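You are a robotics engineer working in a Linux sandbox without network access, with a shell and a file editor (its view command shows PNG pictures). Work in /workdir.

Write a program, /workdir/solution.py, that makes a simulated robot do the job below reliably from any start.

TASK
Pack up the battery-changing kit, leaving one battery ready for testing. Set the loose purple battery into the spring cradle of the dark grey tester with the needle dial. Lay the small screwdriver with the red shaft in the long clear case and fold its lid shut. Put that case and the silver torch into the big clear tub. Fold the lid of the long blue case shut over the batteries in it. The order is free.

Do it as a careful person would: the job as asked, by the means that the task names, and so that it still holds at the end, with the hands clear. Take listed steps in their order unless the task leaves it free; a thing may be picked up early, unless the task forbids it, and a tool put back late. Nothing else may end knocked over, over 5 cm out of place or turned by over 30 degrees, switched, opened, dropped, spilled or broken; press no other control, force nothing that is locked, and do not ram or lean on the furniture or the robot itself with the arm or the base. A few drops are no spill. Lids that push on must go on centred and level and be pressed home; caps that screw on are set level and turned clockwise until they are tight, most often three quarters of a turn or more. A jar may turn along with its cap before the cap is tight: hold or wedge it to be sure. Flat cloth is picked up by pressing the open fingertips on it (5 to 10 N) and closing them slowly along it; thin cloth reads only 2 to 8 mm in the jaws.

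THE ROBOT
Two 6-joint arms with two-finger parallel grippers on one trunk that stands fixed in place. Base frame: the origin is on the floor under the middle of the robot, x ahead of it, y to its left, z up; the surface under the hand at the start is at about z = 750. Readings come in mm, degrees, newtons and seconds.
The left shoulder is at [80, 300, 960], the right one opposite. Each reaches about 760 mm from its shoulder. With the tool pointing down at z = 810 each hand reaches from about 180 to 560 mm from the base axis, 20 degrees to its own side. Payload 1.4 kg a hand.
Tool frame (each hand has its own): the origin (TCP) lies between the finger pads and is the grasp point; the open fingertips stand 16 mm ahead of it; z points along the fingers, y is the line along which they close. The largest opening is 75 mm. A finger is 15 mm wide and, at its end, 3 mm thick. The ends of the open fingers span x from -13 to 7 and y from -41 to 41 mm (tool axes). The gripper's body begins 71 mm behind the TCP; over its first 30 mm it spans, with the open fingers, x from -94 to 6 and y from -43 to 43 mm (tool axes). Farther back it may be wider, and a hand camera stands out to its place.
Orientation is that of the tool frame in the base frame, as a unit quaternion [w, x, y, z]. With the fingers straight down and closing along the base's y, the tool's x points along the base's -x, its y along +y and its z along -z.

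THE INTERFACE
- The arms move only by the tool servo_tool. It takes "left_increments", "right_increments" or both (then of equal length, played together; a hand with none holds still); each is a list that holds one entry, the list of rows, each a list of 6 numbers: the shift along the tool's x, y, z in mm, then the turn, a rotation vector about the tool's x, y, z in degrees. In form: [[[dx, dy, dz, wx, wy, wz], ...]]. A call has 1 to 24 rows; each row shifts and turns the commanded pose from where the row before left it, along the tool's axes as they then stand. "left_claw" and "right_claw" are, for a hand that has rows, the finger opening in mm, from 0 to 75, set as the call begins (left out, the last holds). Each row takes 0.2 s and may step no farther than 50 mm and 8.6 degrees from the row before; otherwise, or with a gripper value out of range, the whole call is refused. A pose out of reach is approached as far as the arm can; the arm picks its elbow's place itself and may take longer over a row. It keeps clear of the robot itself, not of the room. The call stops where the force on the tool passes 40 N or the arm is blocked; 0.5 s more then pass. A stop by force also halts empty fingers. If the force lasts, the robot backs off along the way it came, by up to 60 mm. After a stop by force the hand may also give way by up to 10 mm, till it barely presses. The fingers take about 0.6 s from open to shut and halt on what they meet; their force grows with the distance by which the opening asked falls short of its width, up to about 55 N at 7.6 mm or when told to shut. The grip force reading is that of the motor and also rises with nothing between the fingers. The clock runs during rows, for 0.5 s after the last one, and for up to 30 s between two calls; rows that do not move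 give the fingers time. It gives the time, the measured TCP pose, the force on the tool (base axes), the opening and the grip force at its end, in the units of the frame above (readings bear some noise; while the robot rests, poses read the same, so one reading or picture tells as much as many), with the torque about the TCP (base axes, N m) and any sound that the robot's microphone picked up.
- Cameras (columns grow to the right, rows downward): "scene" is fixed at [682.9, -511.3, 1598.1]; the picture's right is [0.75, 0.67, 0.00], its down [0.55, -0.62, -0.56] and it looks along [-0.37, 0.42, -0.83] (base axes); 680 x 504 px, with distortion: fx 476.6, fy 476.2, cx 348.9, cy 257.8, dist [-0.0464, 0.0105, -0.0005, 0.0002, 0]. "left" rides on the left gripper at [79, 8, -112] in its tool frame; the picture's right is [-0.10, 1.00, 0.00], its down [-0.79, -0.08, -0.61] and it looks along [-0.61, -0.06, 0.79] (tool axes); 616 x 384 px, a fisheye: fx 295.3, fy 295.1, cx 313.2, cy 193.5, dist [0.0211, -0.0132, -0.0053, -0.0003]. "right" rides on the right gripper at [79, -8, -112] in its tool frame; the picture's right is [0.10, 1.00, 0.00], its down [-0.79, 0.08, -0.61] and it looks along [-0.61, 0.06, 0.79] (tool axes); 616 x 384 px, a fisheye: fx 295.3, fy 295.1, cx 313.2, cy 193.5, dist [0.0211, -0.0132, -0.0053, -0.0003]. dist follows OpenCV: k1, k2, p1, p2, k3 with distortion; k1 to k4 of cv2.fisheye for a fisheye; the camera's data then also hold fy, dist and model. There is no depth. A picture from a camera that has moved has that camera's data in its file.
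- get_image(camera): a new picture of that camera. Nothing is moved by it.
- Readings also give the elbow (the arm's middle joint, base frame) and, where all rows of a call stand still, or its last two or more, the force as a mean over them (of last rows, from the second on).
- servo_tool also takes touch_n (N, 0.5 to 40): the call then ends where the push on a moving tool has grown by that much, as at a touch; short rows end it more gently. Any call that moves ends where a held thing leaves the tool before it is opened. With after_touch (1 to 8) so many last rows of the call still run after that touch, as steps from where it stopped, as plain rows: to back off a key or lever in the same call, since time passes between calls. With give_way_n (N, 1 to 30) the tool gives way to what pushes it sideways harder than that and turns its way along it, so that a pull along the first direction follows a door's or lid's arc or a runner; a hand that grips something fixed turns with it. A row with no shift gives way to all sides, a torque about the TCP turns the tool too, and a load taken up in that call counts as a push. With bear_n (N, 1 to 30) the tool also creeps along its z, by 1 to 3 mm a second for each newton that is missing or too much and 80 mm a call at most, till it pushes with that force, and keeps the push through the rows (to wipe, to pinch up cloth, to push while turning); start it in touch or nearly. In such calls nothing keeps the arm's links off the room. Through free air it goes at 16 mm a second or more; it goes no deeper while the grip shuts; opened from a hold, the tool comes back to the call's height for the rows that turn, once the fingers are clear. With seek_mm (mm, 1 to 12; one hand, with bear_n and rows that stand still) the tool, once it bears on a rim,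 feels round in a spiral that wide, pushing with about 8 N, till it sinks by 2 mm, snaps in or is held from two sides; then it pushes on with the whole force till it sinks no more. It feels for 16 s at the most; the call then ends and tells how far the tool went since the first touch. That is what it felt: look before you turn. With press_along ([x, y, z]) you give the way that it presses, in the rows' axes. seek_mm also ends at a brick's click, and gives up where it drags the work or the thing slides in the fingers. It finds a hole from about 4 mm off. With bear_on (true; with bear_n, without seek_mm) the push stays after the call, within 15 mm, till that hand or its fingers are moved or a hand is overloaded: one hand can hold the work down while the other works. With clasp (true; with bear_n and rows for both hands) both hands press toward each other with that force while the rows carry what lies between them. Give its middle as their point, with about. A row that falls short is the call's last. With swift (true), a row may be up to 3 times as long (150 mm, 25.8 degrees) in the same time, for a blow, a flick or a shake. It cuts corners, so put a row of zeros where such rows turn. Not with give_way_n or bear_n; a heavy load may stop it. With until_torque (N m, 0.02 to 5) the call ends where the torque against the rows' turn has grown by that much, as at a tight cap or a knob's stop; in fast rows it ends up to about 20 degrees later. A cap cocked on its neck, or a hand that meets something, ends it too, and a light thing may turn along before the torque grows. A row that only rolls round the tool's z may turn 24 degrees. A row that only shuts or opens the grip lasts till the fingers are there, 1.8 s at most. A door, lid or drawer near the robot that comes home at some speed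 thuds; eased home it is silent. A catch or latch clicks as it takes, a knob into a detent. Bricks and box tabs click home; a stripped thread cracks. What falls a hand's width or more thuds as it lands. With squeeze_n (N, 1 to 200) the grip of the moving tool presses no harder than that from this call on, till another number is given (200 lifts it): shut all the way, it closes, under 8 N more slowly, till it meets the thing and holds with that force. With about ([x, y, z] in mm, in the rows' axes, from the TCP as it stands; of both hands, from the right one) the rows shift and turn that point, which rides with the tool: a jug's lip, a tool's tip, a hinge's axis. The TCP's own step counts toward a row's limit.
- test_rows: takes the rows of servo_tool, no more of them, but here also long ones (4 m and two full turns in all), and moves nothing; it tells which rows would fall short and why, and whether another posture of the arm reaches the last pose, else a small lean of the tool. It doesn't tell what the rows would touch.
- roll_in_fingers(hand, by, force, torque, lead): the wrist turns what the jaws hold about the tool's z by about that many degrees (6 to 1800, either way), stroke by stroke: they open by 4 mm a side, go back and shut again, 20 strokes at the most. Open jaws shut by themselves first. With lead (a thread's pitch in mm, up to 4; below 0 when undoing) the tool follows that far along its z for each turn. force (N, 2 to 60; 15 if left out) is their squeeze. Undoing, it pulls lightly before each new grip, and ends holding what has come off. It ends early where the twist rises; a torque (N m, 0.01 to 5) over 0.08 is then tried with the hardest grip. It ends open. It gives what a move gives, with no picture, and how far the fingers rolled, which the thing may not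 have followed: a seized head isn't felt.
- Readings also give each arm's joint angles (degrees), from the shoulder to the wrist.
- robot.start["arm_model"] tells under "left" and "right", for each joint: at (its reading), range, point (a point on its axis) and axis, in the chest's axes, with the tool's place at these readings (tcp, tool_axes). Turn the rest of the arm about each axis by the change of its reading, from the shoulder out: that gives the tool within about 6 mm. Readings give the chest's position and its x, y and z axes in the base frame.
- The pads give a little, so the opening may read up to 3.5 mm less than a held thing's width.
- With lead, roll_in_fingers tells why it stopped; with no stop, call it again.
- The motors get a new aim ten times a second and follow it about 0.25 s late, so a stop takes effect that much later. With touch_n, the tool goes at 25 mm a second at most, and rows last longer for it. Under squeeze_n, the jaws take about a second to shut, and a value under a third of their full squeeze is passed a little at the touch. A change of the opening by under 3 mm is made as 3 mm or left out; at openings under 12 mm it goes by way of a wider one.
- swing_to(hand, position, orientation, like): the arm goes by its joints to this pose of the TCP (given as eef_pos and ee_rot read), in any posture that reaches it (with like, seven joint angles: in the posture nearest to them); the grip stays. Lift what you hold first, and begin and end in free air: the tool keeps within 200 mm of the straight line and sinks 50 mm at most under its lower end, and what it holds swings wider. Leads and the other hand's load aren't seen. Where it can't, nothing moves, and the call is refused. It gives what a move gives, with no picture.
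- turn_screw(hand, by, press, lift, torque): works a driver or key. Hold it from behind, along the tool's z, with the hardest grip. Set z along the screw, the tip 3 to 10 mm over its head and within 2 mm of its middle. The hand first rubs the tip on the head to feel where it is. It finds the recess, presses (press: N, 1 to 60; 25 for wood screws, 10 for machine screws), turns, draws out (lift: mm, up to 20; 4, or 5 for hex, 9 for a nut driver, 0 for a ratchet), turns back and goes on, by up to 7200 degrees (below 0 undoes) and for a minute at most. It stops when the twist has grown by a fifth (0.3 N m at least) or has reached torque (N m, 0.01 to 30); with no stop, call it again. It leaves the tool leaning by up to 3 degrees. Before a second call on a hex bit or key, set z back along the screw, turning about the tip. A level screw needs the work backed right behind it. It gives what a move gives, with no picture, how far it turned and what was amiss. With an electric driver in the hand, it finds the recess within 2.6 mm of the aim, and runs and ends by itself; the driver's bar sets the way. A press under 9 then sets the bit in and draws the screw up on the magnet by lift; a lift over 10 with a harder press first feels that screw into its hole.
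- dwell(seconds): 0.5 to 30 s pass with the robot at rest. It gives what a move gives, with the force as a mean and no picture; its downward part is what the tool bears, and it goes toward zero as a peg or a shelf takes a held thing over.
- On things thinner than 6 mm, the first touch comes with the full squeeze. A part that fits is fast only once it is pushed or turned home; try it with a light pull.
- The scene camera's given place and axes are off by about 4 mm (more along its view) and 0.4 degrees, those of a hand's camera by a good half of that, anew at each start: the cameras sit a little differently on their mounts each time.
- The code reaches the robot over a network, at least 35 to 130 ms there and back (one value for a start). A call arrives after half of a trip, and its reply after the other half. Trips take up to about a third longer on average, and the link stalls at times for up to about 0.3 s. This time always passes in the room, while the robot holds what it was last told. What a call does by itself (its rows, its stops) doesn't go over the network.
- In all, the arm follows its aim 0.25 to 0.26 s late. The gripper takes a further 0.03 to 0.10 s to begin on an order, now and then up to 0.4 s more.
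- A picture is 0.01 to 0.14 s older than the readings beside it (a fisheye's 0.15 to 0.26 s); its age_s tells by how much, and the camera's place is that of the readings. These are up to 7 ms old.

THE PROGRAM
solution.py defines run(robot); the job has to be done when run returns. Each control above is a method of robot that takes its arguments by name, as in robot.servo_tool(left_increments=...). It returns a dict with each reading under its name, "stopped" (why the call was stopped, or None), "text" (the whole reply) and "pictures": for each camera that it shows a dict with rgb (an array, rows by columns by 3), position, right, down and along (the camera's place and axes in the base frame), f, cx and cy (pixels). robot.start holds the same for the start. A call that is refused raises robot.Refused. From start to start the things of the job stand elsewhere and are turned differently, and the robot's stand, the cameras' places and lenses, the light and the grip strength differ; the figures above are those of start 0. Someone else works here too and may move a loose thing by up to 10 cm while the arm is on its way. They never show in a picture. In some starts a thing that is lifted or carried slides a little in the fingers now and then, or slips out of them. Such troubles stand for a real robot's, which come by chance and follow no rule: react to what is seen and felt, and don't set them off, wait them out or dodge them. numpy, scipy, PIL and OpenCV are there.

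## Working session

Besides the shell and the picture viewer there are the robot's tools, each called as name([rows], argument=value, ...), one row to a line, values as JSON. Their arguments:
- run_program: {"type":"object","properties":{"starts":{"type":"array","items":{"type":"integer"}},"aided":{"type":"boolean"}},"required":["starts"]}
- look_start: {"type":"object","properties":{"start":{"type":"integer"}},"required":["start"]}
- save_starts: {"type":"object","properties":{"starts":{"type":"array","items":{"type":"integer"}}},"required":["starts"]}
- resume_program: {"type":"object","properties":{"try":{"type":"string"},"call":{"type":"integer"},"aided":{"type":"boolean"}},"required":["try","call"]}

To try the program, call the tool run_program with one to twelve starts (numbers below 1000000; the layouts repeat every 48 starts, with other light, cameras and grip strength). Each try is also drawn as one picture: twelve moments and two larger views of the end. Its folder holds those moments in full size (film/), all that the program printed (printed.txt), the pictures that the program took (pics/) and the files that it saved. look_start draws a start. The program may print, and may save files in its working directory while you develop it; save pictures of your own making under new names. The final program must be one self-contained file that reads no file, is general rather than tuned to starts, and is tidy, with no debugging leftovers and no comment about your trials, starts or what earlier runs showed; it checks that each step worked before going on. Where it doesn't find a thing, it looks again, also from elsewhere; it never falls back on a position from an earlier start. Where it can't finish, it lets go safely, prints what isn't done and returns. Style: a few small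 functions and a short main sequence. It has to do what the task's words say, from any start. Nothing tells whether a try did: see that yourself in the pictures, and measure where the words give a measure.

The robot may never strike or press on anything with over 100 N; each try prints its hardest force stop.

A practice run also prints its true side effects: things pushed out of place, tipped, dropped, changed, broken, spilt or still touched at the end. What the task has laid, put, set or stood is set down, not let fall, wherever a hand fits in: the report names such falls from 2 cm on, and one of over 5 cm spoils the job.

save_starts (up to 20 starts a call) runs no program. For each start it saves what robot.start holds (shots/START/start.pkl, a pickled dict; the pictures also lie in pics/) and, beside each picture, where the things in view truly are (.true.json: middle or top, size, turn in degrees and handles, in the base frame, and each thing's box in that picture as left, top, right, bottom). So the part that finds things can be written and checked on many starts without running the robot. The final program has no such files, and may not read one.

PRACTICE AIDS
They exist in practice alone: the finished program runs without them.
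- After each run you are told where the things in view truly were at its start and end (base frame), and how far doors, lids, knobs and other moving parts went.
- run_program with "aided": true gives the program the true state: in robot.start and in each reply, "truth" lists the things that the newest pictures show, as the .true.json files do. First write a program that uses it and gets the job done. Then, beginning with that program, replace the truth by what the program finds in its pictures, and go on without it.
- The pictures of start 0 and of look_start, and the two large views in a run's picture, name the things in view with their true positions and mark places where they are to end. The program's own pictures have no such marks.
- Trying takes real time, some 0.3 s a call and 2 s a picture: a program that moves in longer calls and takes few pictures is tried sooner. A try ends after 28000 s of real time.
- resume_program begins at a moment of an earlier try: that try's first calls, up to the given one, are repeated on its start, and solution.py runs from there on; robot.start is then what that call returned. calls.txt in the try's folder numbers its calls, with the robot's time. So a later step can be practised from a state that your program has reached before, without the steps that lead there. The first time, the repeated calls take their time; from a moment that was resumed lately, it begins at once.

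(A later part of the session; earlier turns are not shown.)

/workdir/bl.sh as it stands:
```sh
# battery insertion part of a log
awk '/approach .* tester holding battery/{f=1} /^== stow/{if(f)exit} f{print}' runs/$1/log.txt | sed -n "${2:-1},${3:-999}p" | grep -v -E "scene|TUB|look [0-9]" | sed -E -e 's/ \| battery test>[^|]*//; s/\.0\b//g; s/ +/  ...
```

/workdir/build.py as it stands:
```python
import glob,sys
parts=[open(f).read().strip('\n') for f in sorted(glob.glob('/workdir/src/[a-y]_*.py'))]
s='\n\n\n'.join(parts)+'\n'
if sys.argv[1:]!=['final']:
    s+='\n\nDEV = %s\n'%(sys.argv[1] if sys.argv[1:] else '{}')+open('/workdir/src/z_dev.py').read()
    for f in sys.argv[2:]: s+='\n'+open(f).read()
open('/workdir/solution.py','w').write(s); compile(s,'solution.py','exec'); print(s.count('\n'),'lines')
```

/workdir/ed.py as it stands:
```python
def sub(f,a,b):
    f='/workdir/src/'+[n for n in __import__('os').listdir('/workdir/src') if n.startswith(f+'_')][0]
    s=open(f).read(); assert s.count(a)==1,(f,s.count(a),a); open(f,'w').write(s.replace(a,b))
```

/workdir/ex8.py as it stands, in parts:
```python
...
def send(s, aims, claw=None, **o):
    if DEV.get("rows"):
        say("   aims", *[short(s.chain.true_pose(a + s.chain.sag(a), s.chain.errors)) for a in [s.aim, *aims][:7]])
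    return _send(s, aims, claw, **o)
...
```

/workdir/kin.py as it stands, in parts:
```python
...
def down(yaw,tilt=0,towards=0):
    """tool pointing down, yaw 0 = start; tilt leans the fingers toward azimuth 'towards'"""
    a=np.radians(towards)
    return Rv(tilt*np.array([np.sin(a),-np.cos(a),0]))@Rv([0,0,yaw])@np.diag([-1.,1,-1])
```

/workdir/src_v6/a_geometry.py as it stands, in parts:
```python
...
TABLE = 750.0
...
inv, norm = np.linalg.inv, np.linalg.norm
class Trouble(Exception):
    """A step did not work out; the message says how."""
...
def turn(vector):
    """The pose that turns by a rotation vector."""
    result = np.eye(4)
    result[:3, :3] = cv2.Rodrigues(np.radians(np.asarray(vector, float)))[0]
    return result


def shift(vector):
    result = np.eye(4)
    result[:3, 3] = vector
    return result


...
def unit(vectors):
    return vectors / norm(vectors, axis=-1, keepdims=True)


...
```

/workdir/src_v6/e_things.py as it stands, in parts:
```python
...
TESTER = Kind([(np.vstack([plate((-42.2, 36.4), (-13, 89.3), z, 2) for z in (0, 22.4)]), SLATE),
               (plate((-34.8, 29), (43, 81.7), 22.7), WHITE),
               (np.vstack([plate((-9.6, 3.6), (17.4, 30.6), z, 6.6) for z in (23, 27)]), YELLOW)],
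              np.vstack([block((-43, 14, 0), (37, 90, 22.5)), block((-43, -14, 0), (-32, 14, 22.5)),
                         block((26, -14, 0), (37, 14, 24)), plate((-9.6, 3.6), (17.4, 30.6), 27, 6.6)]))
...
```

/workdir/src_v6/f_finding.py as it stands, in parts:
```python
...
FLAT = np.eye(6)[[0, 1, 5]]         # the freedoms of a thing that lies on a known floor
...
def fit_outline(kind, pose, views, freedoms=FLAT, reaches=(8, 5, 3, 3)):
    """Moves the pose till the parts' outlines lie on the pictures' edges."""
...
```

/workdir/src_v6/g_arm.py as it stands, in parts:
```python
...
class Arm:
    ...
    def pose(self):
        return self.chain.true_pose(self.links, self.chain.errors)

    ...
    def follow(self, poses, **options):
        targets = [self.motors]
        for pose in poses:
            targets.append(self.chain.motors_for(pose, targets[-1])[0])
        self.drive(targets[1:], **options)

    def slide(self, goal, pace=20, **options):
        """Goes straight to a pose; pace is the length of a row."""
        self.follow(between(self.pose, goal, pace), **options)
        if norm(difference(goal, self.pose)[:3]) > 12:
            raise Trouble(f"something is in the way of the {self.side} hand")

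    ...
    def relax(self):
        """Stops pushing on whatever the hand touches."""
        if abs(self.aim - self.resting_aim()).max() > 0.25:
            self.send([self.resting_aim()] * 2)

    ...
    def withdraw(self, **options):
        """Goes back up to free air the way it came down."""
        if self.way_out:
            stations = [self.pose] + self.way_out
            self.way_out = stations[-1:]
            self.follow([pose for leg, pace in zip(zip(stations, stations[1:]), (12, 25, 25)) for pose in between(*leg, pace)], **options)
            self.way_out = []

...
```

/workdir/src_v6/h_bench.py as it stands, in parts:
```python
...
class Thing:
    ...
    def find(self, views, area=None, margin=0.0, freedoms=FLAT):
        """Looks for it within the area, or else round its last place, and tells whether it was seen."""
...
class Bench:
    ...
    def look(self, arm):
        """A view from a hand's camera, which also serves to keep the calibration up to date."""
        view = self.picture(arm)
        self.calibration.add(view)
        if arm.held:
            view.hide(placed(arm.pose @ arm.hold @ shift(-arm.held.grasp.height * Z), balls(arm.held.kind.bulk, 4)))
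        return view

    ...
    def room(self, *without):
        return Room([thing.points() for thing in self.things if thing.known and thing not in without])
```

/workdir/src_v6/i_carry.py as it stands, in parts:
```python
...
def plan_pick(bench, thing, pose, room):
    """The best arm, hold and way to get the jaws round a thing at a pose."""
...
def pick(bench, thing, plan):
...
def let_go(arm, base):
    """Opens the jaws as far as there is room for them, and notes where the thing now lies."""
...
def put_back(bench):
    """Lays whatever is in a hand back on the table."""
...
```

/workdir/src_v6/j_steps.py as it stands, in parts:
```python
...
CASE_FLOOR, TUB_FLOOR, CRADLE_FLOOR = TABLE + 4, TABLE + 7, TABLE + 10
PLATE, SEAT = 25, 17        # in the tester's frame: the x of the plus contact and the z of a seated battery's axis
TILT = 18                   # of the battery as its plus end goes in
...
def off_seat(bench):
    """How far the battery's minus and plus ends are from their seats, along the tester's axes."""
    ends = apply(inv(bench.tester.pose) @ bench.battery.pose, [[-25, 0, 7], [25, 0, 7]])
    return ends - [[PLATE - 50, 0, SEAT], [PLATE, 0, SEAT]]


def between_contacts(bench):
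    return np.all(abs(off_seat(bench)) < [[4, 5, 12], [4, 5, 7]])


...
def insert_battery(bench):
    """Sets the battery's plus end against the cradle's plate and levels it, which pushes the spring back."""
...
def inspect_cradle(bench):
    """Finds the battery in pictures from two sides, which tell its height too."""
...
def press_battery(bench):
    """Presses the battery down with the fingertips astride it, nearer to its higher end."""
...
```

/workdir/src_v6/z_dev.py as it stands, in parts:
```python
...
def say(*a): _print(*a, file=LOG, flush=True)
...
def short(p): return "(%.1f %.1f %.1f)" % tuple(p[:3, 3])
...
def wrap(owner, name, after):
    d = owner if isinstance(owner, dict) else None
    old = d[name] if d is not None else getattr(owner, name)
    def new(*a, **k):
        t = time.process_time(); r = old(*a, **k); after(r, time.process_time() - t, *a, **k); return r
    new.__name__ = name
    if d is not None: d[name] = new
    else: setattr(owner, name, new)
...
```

```bash
cd /workdir && grep -n -B7 -A3 "battery test>550" runs/017_start22/log.txt | cut -c1-220; grep "state load_battery" runs/017_start22/log.txt;  grep -n "LET GO" runs/017_start22/log.txt
```

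```text
122-  #91 t146.4 l (583.4 37.3 809.8) z [ 46.3 -48.5 -74.2] F [0.1 0.7 1.6] gap 25.1 0.1 
123-   look 28 (#92) own [0.35, -0.26, -0.1, 0.02, -0.07, -0.0] matches 95 0.2s
124-   search ['BATTERY'] (603.5 13.3 766.3) yaw -90.8 agree 0.86 moved [-0.2  0.3 -0.5] 0.2s
125-   settled [ 0.5 -0.6  0.3 -0.1 -0.1  0.5] lag [0.3 0.7 0.1 0.1 0.4 0.2]
126-  #93 t148.2 l (597.8 21.7 786.0) z [ 46.2 -48.7 -74.1] F [-9.3  4.6  2.9] gap 25.1 0.0 
127-   settled [ 0.1  0.4 -0.2 -0.2 -0.1  0.3] lag [ 0.4  0.8 -0.7  0.8  0.3 -0. ]
128-  #94 t149.7 l (598.1 21.2 786.5) z [ 46.1 -48.6 -74.2] F [-3.5  2.3  3.1] gap 12.5 29.2 battery>608,13,773,-90/24 | tester>605,14,760,-89 | battery test>641,17,764,-89/27
129:  #95 t151.7 l (583.8 35.2 906.8) z [ 45.4 -48.7 -74.6] F [ 6.9 -3.7 -1.5] gap 12.5 29.6 battery>593,27,892,-90/23 | tester>513,33,762,-96 | battery test>550,32,765,-96/29 | tester sprin>-0 | inhand [ 0.9  0.2 -3.3] 
130- approach left tester holding battery cost 4.9 goal (592.7 19.5 790.9) x [20.3 97.9 -0.5] z [ 53.3 -11.5 -83.8]
131-  #96 t153.9 l (574.1 24.6 914.1) z [ 52.5 -11.3 -84.4] F [-6.1  4.9 -1.5] gap 12.5 28.9 battery>585,23,899,-89/37 | tester>514,33,760,-96 | inhand [ 1.3  1.2 -2.6] yaw 1 span 37/28
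132-   look 29 (#97) own [0.07, 0.12, 0.2, -0.08, -0.0, 0.02] matches 272 0.2s
--
144-   search ['TESTER'] (513.2 33.3 750.0) yaw -96.3 agree 0.99 moved [-0.1  0.2 -0.3] 0.0s
145-  #104 t160.7 l (498.6 43.1 821.6) z [ 28.7 -11.3 -95.1] F [-1.5  0.3  0. ] gap 12.5 28.6 inhand [ 0.9 -0.2 -2.4] yaw 1 span 35/28
146-   settled [-1.   0.3 -1.6  0.4  0.2 -0.5] lag [-0.4 -0.2 -0.1 -0.3 -0.3  0.1]
147-  #105 t162.1 l (509.1 39.2 799.2) z [ 28.6 -12.  -95.1] F [ 1.1 -1.   0.7] gap 12.5 29.8 battery>514,38,782,-96/34 | inhand [ 0.9 -0.4 -1.9] yaw 0 span 34/28
148-   settled [ 0.2  0.2 -0.6 -0.2  0.3  0.2] lag [-0.3  0.5  0.  -0.5 -0.1  0.2]
149-  #106 t163.3 l (509.8 39.4 792.5) z [ 29.1 -11.9 -94.9] F [-0.9  0.7  1.2] gap 12.5 28.8 battery>515,39,775,-96/35 | inhand [ 0.2 -0.6 -2.5] yaw 0 span 35/28
150-   settled [ 0.9  0.4 -0.2 -0.1 -0.  -0.1] lag [ 0.4  0.6  0.3 -0.4  0.5 -0.1]
151:  #107 t164.9 l (508.7 31.9 791.3) z [ 29.5 -11.4 -94.9] F [-5.1  3.7  0.6] gap 12.5 29.0 battery>515,32,775,-97/33 | tester>514,31,760,-95 | battery test>550,30,764,-95/27 | inhand [-0.6  0.7 -2. ] yaw -1 span 33/28
152-   look 34 (#108) own [-0.11, 0.31, -0.19, -0.0, 0.02, 0.01] matches 125 0.2s
153-   search ['TESTER'] (513.4 31.2 750.0) yaw -95.4 agree 0.97 moved [ 0.2 -2.1  0.9] 0.0s
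154-   PLATE at 24.3 TRUE [-2.1  0.9  8. ] yaw -2 span 33
== state load_battery at call 25
103:   LET GO TRUE [0. 2. 6.] yaw 0 span 24
```

```bash
cd /workdir && cat ed.py && cat > e15.py <<'EOF'
from ed import sub
sub('j', '''def between_contacts(bench):
    return np.all(abs(off_seat(bench)) < [[4, 5, 12], [4, 5, 7]])
''', '''def between_contacts(bench):
    return np.all(abs(off_seat(bench)) < [[4, 6, 13], [4, 6, 10]])


def on_cradle(bench):
    return np.all(abs(off_seat(bench)) < 18) and not any(arm.held is bench.battery for arm in bench.arms)


def rises_freely(bench, arm, move):
    """Lifts the hand a little out of the cradle and tells whether the tester stayed; if not, goes back down."""
    start, flat = arm.pose, bench.tester.pose
    arm.slide(shift(move) @ start, pace=3, rest=5)
    views, hanging = [bench.look(arm)], shift(move) @ flat @ turn(-np.degrees(move[2] / 90) * X)
    best = max((fit_outline(TESTER, pose, views, np.eye(6)) for pose in (flat, hanging)), key=lambda sighting: sighting.agreement)
    if best.pose[2, 3] < TABLE + move[2] / 2:
        return True
    arm.slide(start, pace=3, rest=5)
    return False


def slip_out(bench, arm):
    """Lets go of the battery and draws the fingers out gently, as one of them may stick between it and a rail."""
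    let_go(arm, CRADLE_FLOOR + 2)
    arm.send(6 * [arm.aim])
    fingers = arm.pose[:3, 2]
    any(rises_freely(bench, arm, 18 * unit(steep * Z - fingers)) for steep in (0.5, 0, 1.5, 0))
    arm.way_out[0] = shift(15 * unit(Z - fingers)) @ arm.pose
    arm.withdraw()
''')
sub('j', '''    let_go(arm, CRADLE_FLOOR + 2)
    arm.way_out[0] = shift(32 * unit(Z - arm.pose[:3, 2])) @ arm.pose
    arm.withdraw()


def free_battery(bench):
    """Takes a battery that lies askew out of the cradle, minus end first so that the spring lets go of it."""
    battery = bench.battery
    plan = plan_pick(bench, battery, battery.pose, bench.room(battery))
    pick(bench, battery, plan)
    arm, pivot = plan.arm, battery.pose @ shift([25, 0, 7])
    arm.follow([pivot @ turn(tilt * Y) @ inv(pivot) @ arm.pose for tilt in (0, 5, 10, 15, 20)], forces=5 * [-4 * Z])
    arm.relax()
    arm.way_out[0] = shift(20 * Z) @ arm.pose
    put_back(bench)
''', '''    slip_out(bench, arm)


def free_battery(bench):
    """Lays a battery that lies askew in the cradle back on the table, unless the spring has hold of it."""
    battery = bench.battery
    plan = plan_pick(bench, battery, battery.pose, bench.room(battery))
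    pick(bench, battery, plan)
    if rises_freely(bench, plan.arm, 16 * Z):
        put_back(bench)
    else:
        slip_out(bench, plan.arm)
''')
sub('j', '''    if not between_contacts(bench):
        if np.all(abs(off_seat(bench)) < 15):
            free_battery(bench)
        insert_battery(bench)
    for allowed in ([0.5, 2.5], [1.3, 3.2], [1.8, 3.7], [2.5, 4.2]):
        inspect_cradle(bench)
        if between_contacts(bench) and np.all(off_seat(bench)[:, 2] < allowed):
            return
        if not between_contacts(bench) or norm(tester.drift) > 35:
            break
        press_battery(bench)
    raise Trouble("the battery does not sit in the cradle")''', '''    if on_cradle(bench) and not (between_contacts(bench) and off_seat(bench)[0, 2] < 8):
        free_battery(bench)
    if not on_cradle(bench):
        insert_battery(bench)
    for allowed in ([0.5, 2.5], [1.3, 3.4], [1.8, 4.2], [2.5, 4.5]):
        inspect_cradle(bench)
        if not between_contacts(bench):
            break
        if np.all(off_seat(bench)[:, 2] < allowed):
            return
        press_battery(bench)
    raise Trouble("the battery does not sit in the cradle")''')
sub('j', '''    entry = PLATE - 6, SEAT + 3, TILT
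''', '''    if norm(tester.drift) > 38:
        raise Trouble("another try would push the tester out of its place")
    entry = PLATE - 6, SEAT + 3, TILT
''')
EOF
python3 e15.py; grep -h OFF runs/019_*/log.txt runs/021_*/log.txt runs/022_*/log.txt | sed -E 's/ +/ /g; s/\[ /[/g; s/\. / /g; s/\.\]/]/g; s/ drift.*//' | awk '{print}' | cut -c5-90
```

```text
def sub(f,a,b):
    f='/workdir/src/'+[n for n in __import__('os').listdir('/workdir/src') if n.startswith(f+'_')][0]
    s=open(f).read(); assert s.count(a)==1,(f,s.count(a),a); open(f,'w').write(s.replace(a,b))
 [-0.3 2.9 2.4] [-0.5 -1 3.2] TRUE [0 1 2] yaw -3 span 21
 [-0.3 1.6 0.5] [-0.4 1 2.4] TRUE [0.1 2 0 ] yaw 0 span 16
 [-0.4 3.7 2.6] [-0.6 -1 2 ] TRUE [0 1 2] yaw -4 span 24
 [-0.5 1.7 0.2] [-0.5 -0 2 ] TRUE [0 0 0] yaw -2 span 20
 [-0.6 -0.7 6.4] [-0.7 -2.5 3.6] TRUE [0.9 -2.1 4 ] yaw -1 span 24
 [-0.5 -0.3 0.3] [-0.5 -1 2.2] TRUE [-0 0 0] yaw 0 span 20
 [-0.3 3.3 4.7] [-0.6 -1.9 2.8] TRUE [0.1 1 3 ] yaw -5 span 23
 [-0.2 1.2 0.6] [-0.2 -0.4 1.5] TRUE [0 0 0] yaw -1 span 18
 [-0.2 2.3 4.9] [-0.4 -2.1 3.4] TRUE [0 0 3] yaw -4 span 19
 [-1 0.4 0.2] [-1 0.3 1.7] TRUE [0 0 0] yaw 0 span 14
 [-2.5 3.9 8.5] [-3.1 -1.8 3.3] TRUE [0.1 1 4 ] yaw -6 span 25
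 [-2.6 4.4 4.1] [-3.1 -2.6 3.4] TRUE [0.1 1 2 ] yaw -6 span 19
 [-3.1 -0.5 1.9] [-3.1 -2.4 3.6] TRUE [-0 -1 0] yaw -2 span 18
 [-2.5 -1 1.9] [-2.6 -1.3 3.6] TRUE [-0 -1 0] yaw -1 span 18
 [-1.6 1.2 0.2] [-1.7 0 2.5] TRUE [0 0 0] yaw -1 span 18
 [0 3.4 2.4] [-0.3 -1.7 3.8] TRUE [0 1 2] yaw -5 span 22
 [-0.1 1.7 0.2] [-0.2 0.2 4.1] TRUE [0 2 0] yaw 0 span 18
 [-0.1 1.8 0.5] [-0.1 1.2 2.5] TRUE [0 2 0] yaw 0 span 18
 [-0.1 1.5 5.1] [-0.1 -0.6 3.2] TRUE [0 1 3] yaw -1 span 25
 [-0 1.1 0.2] [-0.2 -0.1 3.8] TRUE [0 1 0] yaw 0 span 20
 [-0 1.8 0.6] [-0.1 0.6 3.1] TRUE [0 1 0] yaw 0 span 20
 [-0.1 3.9 2.7] [-0.3 -0.6 3.4] TRUE [0.1 1 3 ] yaw -4 span 23
 [-0 2.3 -1.4] [-0.1 1 1.8] TRUE [0.1 1 0 ] yaw -1 span 19
 [-0.1 2.7 3.1] [-0.5 -2.9 5.1] TRUE [0 0 3] yaw -3 span 22
 [0 -0.5 0.6] [-0 -1.2 1.6] TRUE [-0 -1 0] yaw -1 span 17
 [-0.2 0.9 2.9] [-0.3 -1.9 4.4] TRUE [-0 -1 3] yaw -2 span 19
 [-0.2 1.8 -1.1] [-0.4 0 3.4] TRUE [0 1 0] yaw 0 span 14
 [-0.3 2.7 -0.7] [-0.5 1 3.6] TRUE [0 1 0] yaw 0 span 16
 [0.1 1.9 5.2] [-0.1 -1.8 3.2] TRUE [0 -0 3] yaw -4 span 24
 [-0.1 1.6 -0.8] [-0.2 0.1 2.4] TRUE [0 0 0] yaw 0 span 20
 [-0 2.2 1.9] [-0.1 3.2 4.7] TRUE [-0.7 2.1 2 ] yaw 1 span 20
 [-0 2 1.3] [-0 1.7 1.3] TRUE [0.1 1 0 ] yaw 0 span 18
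 [-0.1 2 3.2] [-0.2 -1.8 2.9] TRUE [0 0 2] yaw -3 span 23
 [-0 1.1 1 ] [-0.1 -0.8 2 ] TRUE [0 0 0] yaw -1 span 20
 [0.1 2 4.7] [-0.1 -1.9 2.5] TRUE [0 -0 2] yaw -4 span 18
 [-0 1.9 1.3] [-0 1.1 1.1] TRUE [0.1 2 0 ] yaw -1 span 18
 [0.1 2.3 4.6] [-0.1 -1.9 3.2] TRUE [0 0 3] yaw -3 span 25
 [0 1.5 1 ] [0 0.7 1.3] TRUE [0 1 0] yaw -1 span 19
 [0.4 2.5 2.5] [-0.1 3 9.4] TRUE [0.5 3 5 ] yaw 1 span 25
 [-0 3.7 1.9] [-0.3 -1 3.5] TRUE [0.2 1 2 ] yaw -4 span 22
 [-0.1 0.8 -0.8] [-0.4 -0.9 4 ] TRUE [-0 0 0] yaw 0 span 20
 [-0.2 0.9 -0.6] [-0.4 -0.4 3.1] TRUE [-0 0 0] yaw 0 span 20
 [-0.4 1.7 12.2] [-1.6 -0.3 1.6] TRUE [0.1 1 6 ] yaw -1 span 30
 [0.1 1.1 5.5] [-0.1 -0.9 2.1] TRUE [-0 0 3] yaw -1 span 26
 [-0 1.1 1.7] [-0 0.7 1.3] TRUE [-0.1 1 0 ] yaw 0 span 19
 [-0.1 1.8 0.4] [-0.2 0.7 3.1] TRUE [-0.1 1 0 ] yaw -1 span 18
```

```bash
cd /workdir && python3 - <<'EOF'
from ed import sub
sub('j','''    any(rises_freely(bench, arm, 18 * unit(steep * Z - fingers)) for steep in (0.5, 0, 1.5, 0))
''','''    for steep in (0.5, 0, 1.5, 0):
        if rises_freely(bench, arm, 18 * unit(steep * Z - fingers)):
            break
''')
sub('z','''def _route(r)''','''wrap(globals(), "fit_outline", lambda r, t, kind, pose, views, freedoms=FLAT, *a: len(freedoms) == 6 and say("   FIT6", short(r.pose), "tilt", r.pose[:2, 2] * 57, "agree %.2f" % r.agreement, "from", short(pose)))
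wrap(globals(), "rises_freely", lambda r, t, *a: say("   FREE", r))
def _route(r)''')
EOF
python3 build.py "dict(resume='/workdir/runs/022_start27/state_load_battery.pkl', steps=['load_battery','free_battery','load_battery'])"
```

```text
1894 lines
```

resume_program(try="022_start27", call=90, aided=true)

```text
start 27: the program ran to its end; ended at 239 s after 72 calls; force stops 0; side effects: none; picture: runs/031_start27/film.png
truly, at the start (base frame, mm): doubtful battery middle [514.0, 227.0, 757.0], turned 97.0 degrees; tester cradle top [554.0, 31.0, 760.0], turned -90.0 degrees; small screwdriver middle [213.0, -31.0, 757.0], turned 108.0 degrees; clear case top [394.0, 105.0, 754.0], turned 172.0 degrees; clear case lid middle [388.0, 62.0, 804.0], turned to 95.0 degrees (shut 0.0, open 95.0); clear case middle [394.0, 105.0, 759.0], turned 172.0 degrees; clear plastic tub middle [438.0, -181.0, 808.0], turned -80.0 degrees; torch middle [232.0, -309.0, 772.0], turned 83.0 degrees; blue case lid middle [433.0, -456.0, 808.0], turned to 90.0 degrees (shut 0.0, open 95.0); new battery middle [386.0, -392.0, 761.0], turned -91.0 degrees; new battery middle [370.0, -390.0, 761.0], turned -88.0 degrees; new battery middle [403.0, -398.0, 761.0], turned 94.0 degrees; blue case middle [390.0, -456.0, 760.0], turned -90.0 degrees; notebook middle [580.0, -480.0, 756.0], turned -6.0 degrees; tester cradle spring middle [554.0, 56.0, 767.0], slid to -0.0 (shut 0.0, open 6.0); plush bee middle [667.0, 467.0, 778.0]
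truly, at the end (base frame, mm): doubtful battery middle [555.0, 15.0, 767.0], turned -87.0 degrees; tester cradle top [554.0, 15.0, 760.0], turned -87.0 degrees; small screwdriver middle [392.0, 114.0, 761.0], turned 170.0 degrees; clear case top [394.0, 106.0, 754.0], turned 171.0 degrees; clear case lid middle [394.0, 107.0, 774.0], turned to -0.0 degrees (shut 0.0, open 95.0); clear case middle [394.0, 106.0, 759.0], turned 171.0 degrees; clear plastic tub middle [493.0, -207.0, 808.0], turned -80.0 degrees; torch middle [232.0, -309.0, 772.0], turned 83.0 degrees; blue case lid middle [389.0, -456.0, 775.0], turned to -0.0 degrees (shut 0.0, open 95.0); test button middle [578.0, 19.0, 773.0], slid to -0.0 (shut 0.0, open 3.0); tester needle middle [605.0, 32.0, 774.0], turned to -50.0 degrees (shut -50.0, open 50.0); battery tester middle [590.0, 20.0, 764.0], turned -87.0 degrees; blue case middle [390.0, -456.0, 760.0], turned -90.0 degrees; new battery middle [370.0, -390.0, 761.0], turned -88.0 degrees; new battery middle [386.0, -392.0, 761.0], turned -91.0 degrees; new battery middle [403.0, -398.0, 761.0], turned 94.0 degrees
truly, parts that move: clear case lid turns from 0 (shut) to 95 (open) degrees: 95 at the start, -0 to 95 on the way, -0 at the end; blue case lid turns from 0 (shut) to 95 (open) degrees: 90 at the start, -0 to 90 on the way, -0 at the end; tester cradle spring slides from 0 (shut) to 6 (open) mm: -0 at the start, -0 to 3.6 on the way, 3.3 at the end; test button slides from 0 (shut) to 3 (open) mm: -0 at the start, -0 to -0 on the way, -0 at the end; tester needle turns from -50 (shut) to 50 (open) degrees: -50 at the start, -50 to -50 on the way, -50 at the end; pink case lid turns from 0 (shut) to 95 (open) degrees: -0 at the start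, -0 to -0 on the way, -0 at the end
free_battery: neither hand reaches the battery
free_battery: neither hand reaches the battery
```

```bash
cd /workdir && bash bl.sh 031_start27 | grep -v -E "settled|search \['TES" | awk '/PLATE/{f=1} f' | cut -c1-150 | head -90
```

```text
 PLATE grip (-9.1 -4.7 19.1) was (-9.1 -4.7 19.1) TRUE [-0 -1 8] yaw -3 span 34
 #117 (540.6 30.6 776.4) F [2.2 -1.5 2 ] gap 13 31 B>556,17,769,-90/23 | T>555,17,-85 | spr>3.6| inhand [1.5 7.3 -3.2]
 #118 (541.5 31.4 778.4) F [0 -0.1 -0.5] gap 13 30.6 
 #119 (542.9 29.9 780.1) F [-0.1 -0.2 -0.6] gap 19 0.3 battery test>590,21,764,-85/27
 LET GO TRUE [0.1 1 2 ] yaw -5 span 24
 #120 (542.9 29.8 780.2) F [-0.1 -0.4 0.4] gap 19 0 
 #121 (534 31.8 793.9) F [3.9 -1.9 -1.5] gap 19 0.1 B>552,15,769,-90/22 | T>551,15,-85 | spr>3.3
 FIT6 (541 34.5 761.2) tilt [6.7 5.5] agree 0.44 from (549.2 30.3 750)
 FIT6 (539.6 35 763.1) tilt [7.4 5.3] agree 0.43 from (540.9 32.1 765.9)
 #123 (543.3 30.9 781.5) F [-3.9 2.4 2 ] gap 19 0 B>557,15,769,-92/22 | T>555,15,-87
 FREE False
 #124 (529.4 34.6 791.1) F [3.7 -2.9 -1.9] gap 19 0.1 
 FIT6 (538 40.3 766.7) tilt [7.4 3 ] agree 0.37 from (549.2 30.3 750)
 FIT6 (551.2 17.1 748.9) tilt [-0.6 -0.7] agree 0.83 from (537.4 32.9 763.4)
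 FREE True
 #126 (522 46.8 914.3) F [0.2 0.9 -2.3] gap 19 0 
 #127 (186.4 598.3 929) F [2.3 3.4 0.1] gap 19 0 
 #128 (178.5 596.6 930.9) F [0.7 0.9 -0.7] gap 19 0.1 
 #129 (393.1 -60.3 907.6) F [1.8 1.7 1 ] gap 75 0.1 
 #130 (393.1 -60.3 907.7) F [1.5 2.7 -1.1] gap 75 0.1 
 #132 (502.2 12.3 907) F [-4.8 -3.8 -0.2] gap 75 0.2 
 search ['BATTERY'] (551.4 17.2 762.5) yaw -91.6 agree 0.89 moved [3 -1.4 -1.7]
 OFF [0.2 3.6 4.1] [-0 -0.7 1.3] TRUE [0.1 2 2 ] yaw -5 span 22 drift [0.5 -17.4 0 ]
 approach left tester holding None cost 3.1 goal (546 24.2 786.2) x [1.2 92.9 -36.9] z [18.2 -36.5 -91.3]
 #134 (216.8 -582.3 928.6) F [3.1 -7.2 1.4] gap 75 0 
 #135 (186.4 -582.1 930.6) F [1.9 -1.5 0.6] gap 75 0.1 
 #136 (514.3 48.3 906.9) F [1.4 -1.1 1.5] gap 74.8 0 
 #137 (514.2 48.3 906.5) F [-4 1.7 -0.8] gap 74.8 0.1 
 #138 (514.3 48.2 907.2) F [1.5 -2.2 -0.8] gap 74.8 0.2 
 #141 (513.6 48.2 907.1) F [-3.8 2.3 -1.5] gap 74.8 0 
 #142 (514.6 47.8 909.4) F [0.9 -0.3 0 ] gap 9.4 0 
 #143 (538.7 38.4 815.1) F [-6.2 3.3 -1 ] gap 9.4 0 
 #146 (548.9 26.5 804.1) F [-8.8 6.1 1.5] gap 9.4 0 
 #147 (544.3 28.1 795.4) F [-3.2 1.2 -0.5] gap 9.4 0 
 #148 (545.5 30 797.8) F [-9.2 3.5 -1 ] gap 9.4 0 
 #149 (545.5 29.5 797.3) F [6.6 -3.5 -1.1] gap 9.4 0.1 
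 #150 (544.8 28.8 797.3) F [6.5 -3.8 -0.5] gap 9.4 0.2 
 #151 (545.3 28.5 789.4) F [-8.7 4 1.6] gap 9.4 0.1 
 #152 (545.1 30.9 784.6) F [-6.6 1.5 12.7] gap 7.8 7.5 B>554,15,767,-88/18 | T>553,15,-87
 pressed [0.5 0 -8 ] [-2 2 -1.6 0.4 0.2 0.4]
 #153 (545.1 30.1 788.2) F [2.7 -2 0.4] gap 8.4 0 
 #154 (512.9 51.3 904.3) F [6.8 -3.4 -1.3] gap 8.4 0.1 
 #155 (401.2 113.6 911.6) F [3.3 -1.7 0.3] gap 74.6 0 
 #157 (514.9 52.3 906.7) F [-5.6 3.5 -1.2] gap 74.6 0.1 
 search ['BATTERY'] (550.3 18.3 761.2) yaw -88.1 agree 0.88 moved [-1 1.4 3.6]
 OFF [-0 1.6 -1.6] [-0.2 1 1.7] TRUE [0.1 1 0 ] yaw 0 span 18 drift [0.1 -16.8 0 ]
== free_battery t 233.7 call 158
!! free_battery: neither hand reaches the battery
!! free_battery: neither hand reaches the battery
== load_battery t 233.7 call 158
 #159 (400.1 113.3 907.9) F [3.3 -3 -0.3] gap 74.6 0.1 
 #161 (513.9 51.8 907.4) F [-6.5 3.1 -1.9] gap 74.6 0 
 search ['BATTERY'] (550.2 18.5 761.7) yaw -87.9 agree 0.88 moved [-0.6 1.7 0.4]
 OFF [0 1.5 -1.4] [-0.1 1.2 2 ] TRUE [0.1 1 0 ] yaw 0 span 18 drift [0 -16.6 0 ]
end t 239.1 cpu 7.561492516 MB 257
```

```bash
cd /workdir && python3 - <<'EOF'
from ed import sub
sub('j','''    start, flat = arm.pose, bench.tester.pose
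    arm.slide(shift(move) @ start, pace=3, rest=5)
    views, hanging = [bench.look(arm)], shift(move) @ flat @ turn(-np.degrees(move[2] / 90) * X)
    best = max((fit_outline(TESTER, pose, views, np.eye(6)) for pose in (flat, hanging)), key=lambda sighting: sighting.agreement)
    if best.pose[2, 3] < TABLE + move[2] / 2:
        return True
''','''    start, tester = arm.pose, bench.tester
    tester.find([bench.look(arm)], margin=-0.15)
    arm.slide(shift(move) @ start, pace=3, rest=5)
    views = [bench.look(arm)]
    hanging = fit_outline(TESTER, shift(move) @ tester.pose @ turn(-np.degrees(move[2] / 90) * X), views, np.eye(6))
    if hanging.pose[2, 3] < TABLE + 6 or tester.find(views, margin=hanging.agreement - tester.sure):
        return True
''')
EOF
cat > ex9.py <<'EOF'
_slip = slip_out
def slip_out(bench, arm):
    arm.relax()
    rises_freely(bench, arm, 16 * Z); rises_freely(bench, arm, 18 * unit(Z / 2 - arm.pose[:3, 2]))
    _slip(bench, arm)
EOF
python3 build.py "dict(resume='/workdir/runs/022_start27/state_load_battery.pkl', steps=['load_battery'])" ex9.py
```

```text
1901 lines
```

resume_program(try="022_start27", call=90, aided=true)

```text
start 27: the program ran to its end; ended at 378 s after 216 calls; force stops 0; side effects: none; picture: runs/032_start27/film.png
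truly, at the start (base frame, mm): doubtful battery middle [514.0, 227.0, 757.0], turned 97.0 degrees; tester cradle top [554.0, 31.0, 760.0], turned -90.0 degrees; small screwdriver middle [213.0, -31.0, 757.0], turned 108.0 degrees; clear case top [394.0, 105.0, 754.0], turned 172.0 degrees; clear case lid middle [388.0, 62.0, 804.0], turned to 95.0 degrees (shut 0.0, open 95.0); clear case middle [394.0, 105.0, 759.0], turned 172.0 degrees; clear plastic tub middle [438.0, -181.0, 808.0], turned -80.0 degrees; torch middle [232.0, -309.0, 772.0], turned 83.0 degrees; blue case lid middle [433.0, -456.0, 808.0], turned to 90.0 degrees (shut 0.0, open 95.0); new battery middle [386.0, -392.0, 761.0], turned -91.0 degrees; new battery middle [370.0, -390.0, 761.0], turned -88.0 degrees; new battery middle [403.0, -398.0, 761.0], turned 94.0 degrees; blue case middle [390.0, -456.0, 760.0], turned -90.0 degrees; notebook middle [580.0, -480.0, 756.0], turned -6.0 degrees; tester cradle spring middle [554.0, 56.0, 767.0], slid to -0.0 (shut 0.0, open 6.0); plush bee middle [667.0, 467.0, 778.0]
truly, at the end (base frame, mm): doubtful battery middle [557.0, 25.0, 767.0], turned -90.0 degrees; tester cradle top [556.0, 25.0, 760.0], turned -91.0 degrees; small screwdriver middle [392.0, 114.0, 761.0], turned 170.0 degrees; clear case top [394.0, 106.0, 754.0], turned 171.0 degrees; clear case lid middle [394.0, 107.0, 774.0], turned to -0.0 degrees (shut 0.0, open 95.0); clear case middle [394.0, 106.0, 759.0], turned 171.0 degrees; clear plastic tub middle [493.0, -207.0, 808.0], turned -80.0 degrees; torch middle [232.0, -309.0, 772.0], turned 83.0 degrees; blue case lid middle [389.0, -456.0, 775.0], turned to -0.0 degrees (shut 0.0, open 95.0); test button middle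 [580.0, 27.0, 773.0], slid to -0.0 (shut 0.0, open 3.0); tester cradle spring middle [556.0, 52.0, 767.0], slid to 2.8 (shut 0.0, open 6.0); tester needle middle [608.0, 38.0, 774.0], turned to -50.0 degrees (shut -50.0, open 50.0); battery tester middle [592.0, 27.0, 764.0], turned -91.0 degrees; plastic pot plant middle [564.0, 684.0, 823.0], turned -90.0 degrees; remote control middle [562.0, 590.0, 763.0], turned -86.0 degrees; pink case lid middle [886.0, -157.0, 777.0], turned to -0.0 degrees (shut 0.0, open 95.0)
truly, parts that move: clear case lid turns from 0 (shut) to 95 (open) degrees: 95 at the start, -0 to 95 on the way, -0 at the end; blue case lid turns from 0 (shut) to 95 (open) degrees: 90 at the start, -0 to 90 on the way, -0 at the end; tester cradle spring slides from 0 (shut) to 6 (open) mm: -0 at the start, -0 to 3.5 on the way, 2.8 at the end; test button slides from 0 (shut) to 3 (open) mm: -0 at the start, -0 to -0 on the way, -0 at the end; tester needle turns from -50 (shut) to 50 (open) degrees: -50 at the start, -50 to -50 on the way, -50 at the end; pink case lid turns from 0 (shut) to 95 (open) degrees: -0 at the start, -0 to -0 on the way, -0 at the end
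load_battery: the battery does not sit in the cradle
load_battery: the battery does not sit in the cradle
```

```bash
cd /workdir && bash bl.sh 032_start27 | grep -v -E "settled" | awk '/PLATE/{f=1} f' | cut -c1-150 | head -32;  grep OFF runs/032_start27/log.txt
```

```text
 PLATE grip (-7.8 -4.7 18.2) was (-7.8 -4.7 18.2) TRUE [1 -0 9] yaw -2 span 35
 #123 (541.5 32.5 776.5) F [3.6 -2.2 3.3] gap 12.8 30.8 B>557,22,769,-90/23 | T>556,22,-87 | spr>3.5| inhand [-0.3 7.3 -4.2]
 #124 (542.3 33.4 778) F [-1.3 1.9 0.1] gap 12.8 30.9 inhand [0.8 5.6 -4.8]
 search ['TESTER'] (549.1 24.3 750) yaw -89.6 agree 0.66 moved [-0.5 -7.7 -0 ]
 #126 (539.4 35.2 786.5) F [4.2 -3 -3.1] gap 12.8 30.2 B>553,24,776,-91/23 | T>551,24,767,-88| inhand [0.8 4.2 -5 ]
 FIT6 (543 27.4 764.1) tilt [8.6 -0.4] agree 0.54 from (549.1 24.3 766)
 search ['TESTER'] (552 18.4 750) yaw -87 agree 0.60 moved [2.9 -5.9 2.7]
 FREE True
 search ['TESTER'] (552 18.8 750) yaw -87.2 agree 0.64 moved [0 0.3 -0.3]
 #129 (529.6 38.9 799.7) F [4 -2.6 -2.2] gap 12.8 30.8 B>541,25,790,-91/23 | T>538,25,780,-90 | spr>3.2| inhand [3.5 3.5 -2.8]
 FIT6 (533.5 28.3 768.9) tilt [11.5 -4.5] agree 0.65 from (544 20.5 766)
 search ['TESTER'] (550.1 8.6 750) yaw -80.5 agree 0.45 moved [-1.9 -10.1 6.8]
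 #131 (540.7 37.7 785.7) F [-4.2 2.3 1.6] gap 12.8 30.5 B>552,23,777,-91/24 | T>550,24,767,-90| inhand [4.2 3.9 -1.8]
 FREE False
 #132 (539.9 37.7 785.4) F [2.4 -1.1 0.2] gap 12.8 31.3 
 #133 (539.8 37.7 785.4) F [0.6 -0.8 0 ] gap 18.8 0.1 B>555,24,770,-90/20 | T>554,24,-90
 LET GO TRUE [0 1 3] yaw 0 span 20
 #134 (539.8 37.8 785.3) F [1.3 0.6 0 ] gap 18.8 0.1 
 search ['TESTER'] (549.7 27.2 750) yaw -91.1 agree 0.69 moved [-2.3 8.4 -3.8]
 #136 (531.4 39.2 800.1) F [2.6 -1.9 -2.5] gap 18.8 0 
 FIT6 (550 26.2 749.3) tilt [-0.5 -0.2] agree 0.83 from (541.7 28.8 766)
 FREE True
 #138 (519.3 46.4 914) F [-3.9 5.1 -2.6] gap 18.8 0.2 
 #139 (185 598.6 926.8) F [-1.5 -0.8 -1.6] gap 18.8 0.1 
 #140 (177.3 597.7 927.8) F [0.6 1 -0.5] gap 18.8 0.2 
 #141 (393.9 -63.6 904.8) F [1.2 1.8 0 ] gap 75 0 
 #142 (393.9 -63.7 904.6) F [1.4 1.3 0.5] gap 75 0 
 #144 (500.6 10.8 908.3) F [-2.2 -3.4 -0.1] gap 75 0 
 search ['TESTER'] (549.2 25.3 750) yaw -89.8 agree 0.94 moved [-0.5 -1.8 1.3]
 search ['BATTERY'] (550.6 25.7 764.1) yaw -89.3 agree 0.90 moved [2.8 -1.6 0.6]
 OFF [0 1 5.3] [0 1.5 3.4] TRUE [0 1 3] yaw 0 span 20 drift [-0.1 -8.6 0 ]
 approach right tester holding None cost 3.4 goal (539.7 25.3 785.7) x [0.3 -100 -0 ] z [45.4 0.1 -89.1]
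   OFF [0.  1.  5.3] [0.  1.5 3.4] TRUE [0. 1. 3.] yaw 0 span 20 drift [-0.1 -8.6  0. ]
   OFF [0.  1.4 3.3] [-0.1  1.9  0.7] TRUE [0. 1. 0.] yaw 0 span 20 drift [-0.4 -8.7  0. ]
   OFF [0.1 1.4 3.1] [0.  1.9 0.7] TRUE [0. 1. 0.] yaw 0 span 20 drift [-0.5 -8.7  0. ]
   OFF [0.1 1.3 2.8] [0.  1.9 0.5] TRUE [0. 1. 0.] yaw 0 span 20 drift [-0.4 -8.5  0. ]
   OFF [0.  1.5 2.8] [-0.   1.7  1. ] TRUE [0. 1. 0.] yaw 0 span 20 drift [-0.2 -8.6  0. ]
   OFF [0.  1.3 3.1] [-0.   2.   0.7] TRUE [0. 2. 0.] yaw 0 span 20 drift [-0.2 -8.5  0. ]
   OFF [0.  1.4 2.8] [-0.   2.   0.7] TRUE [0. 2. 0.] yaw 0 span 20 drift [-0.2 -8.6  0. ]
   OFF [0.  1.4 3.3] [-0.   1.8  0.8] TRUE [0. 1. 0.] yaw 0 span 20 drift [ 0.4 -8.2  0. ]
```

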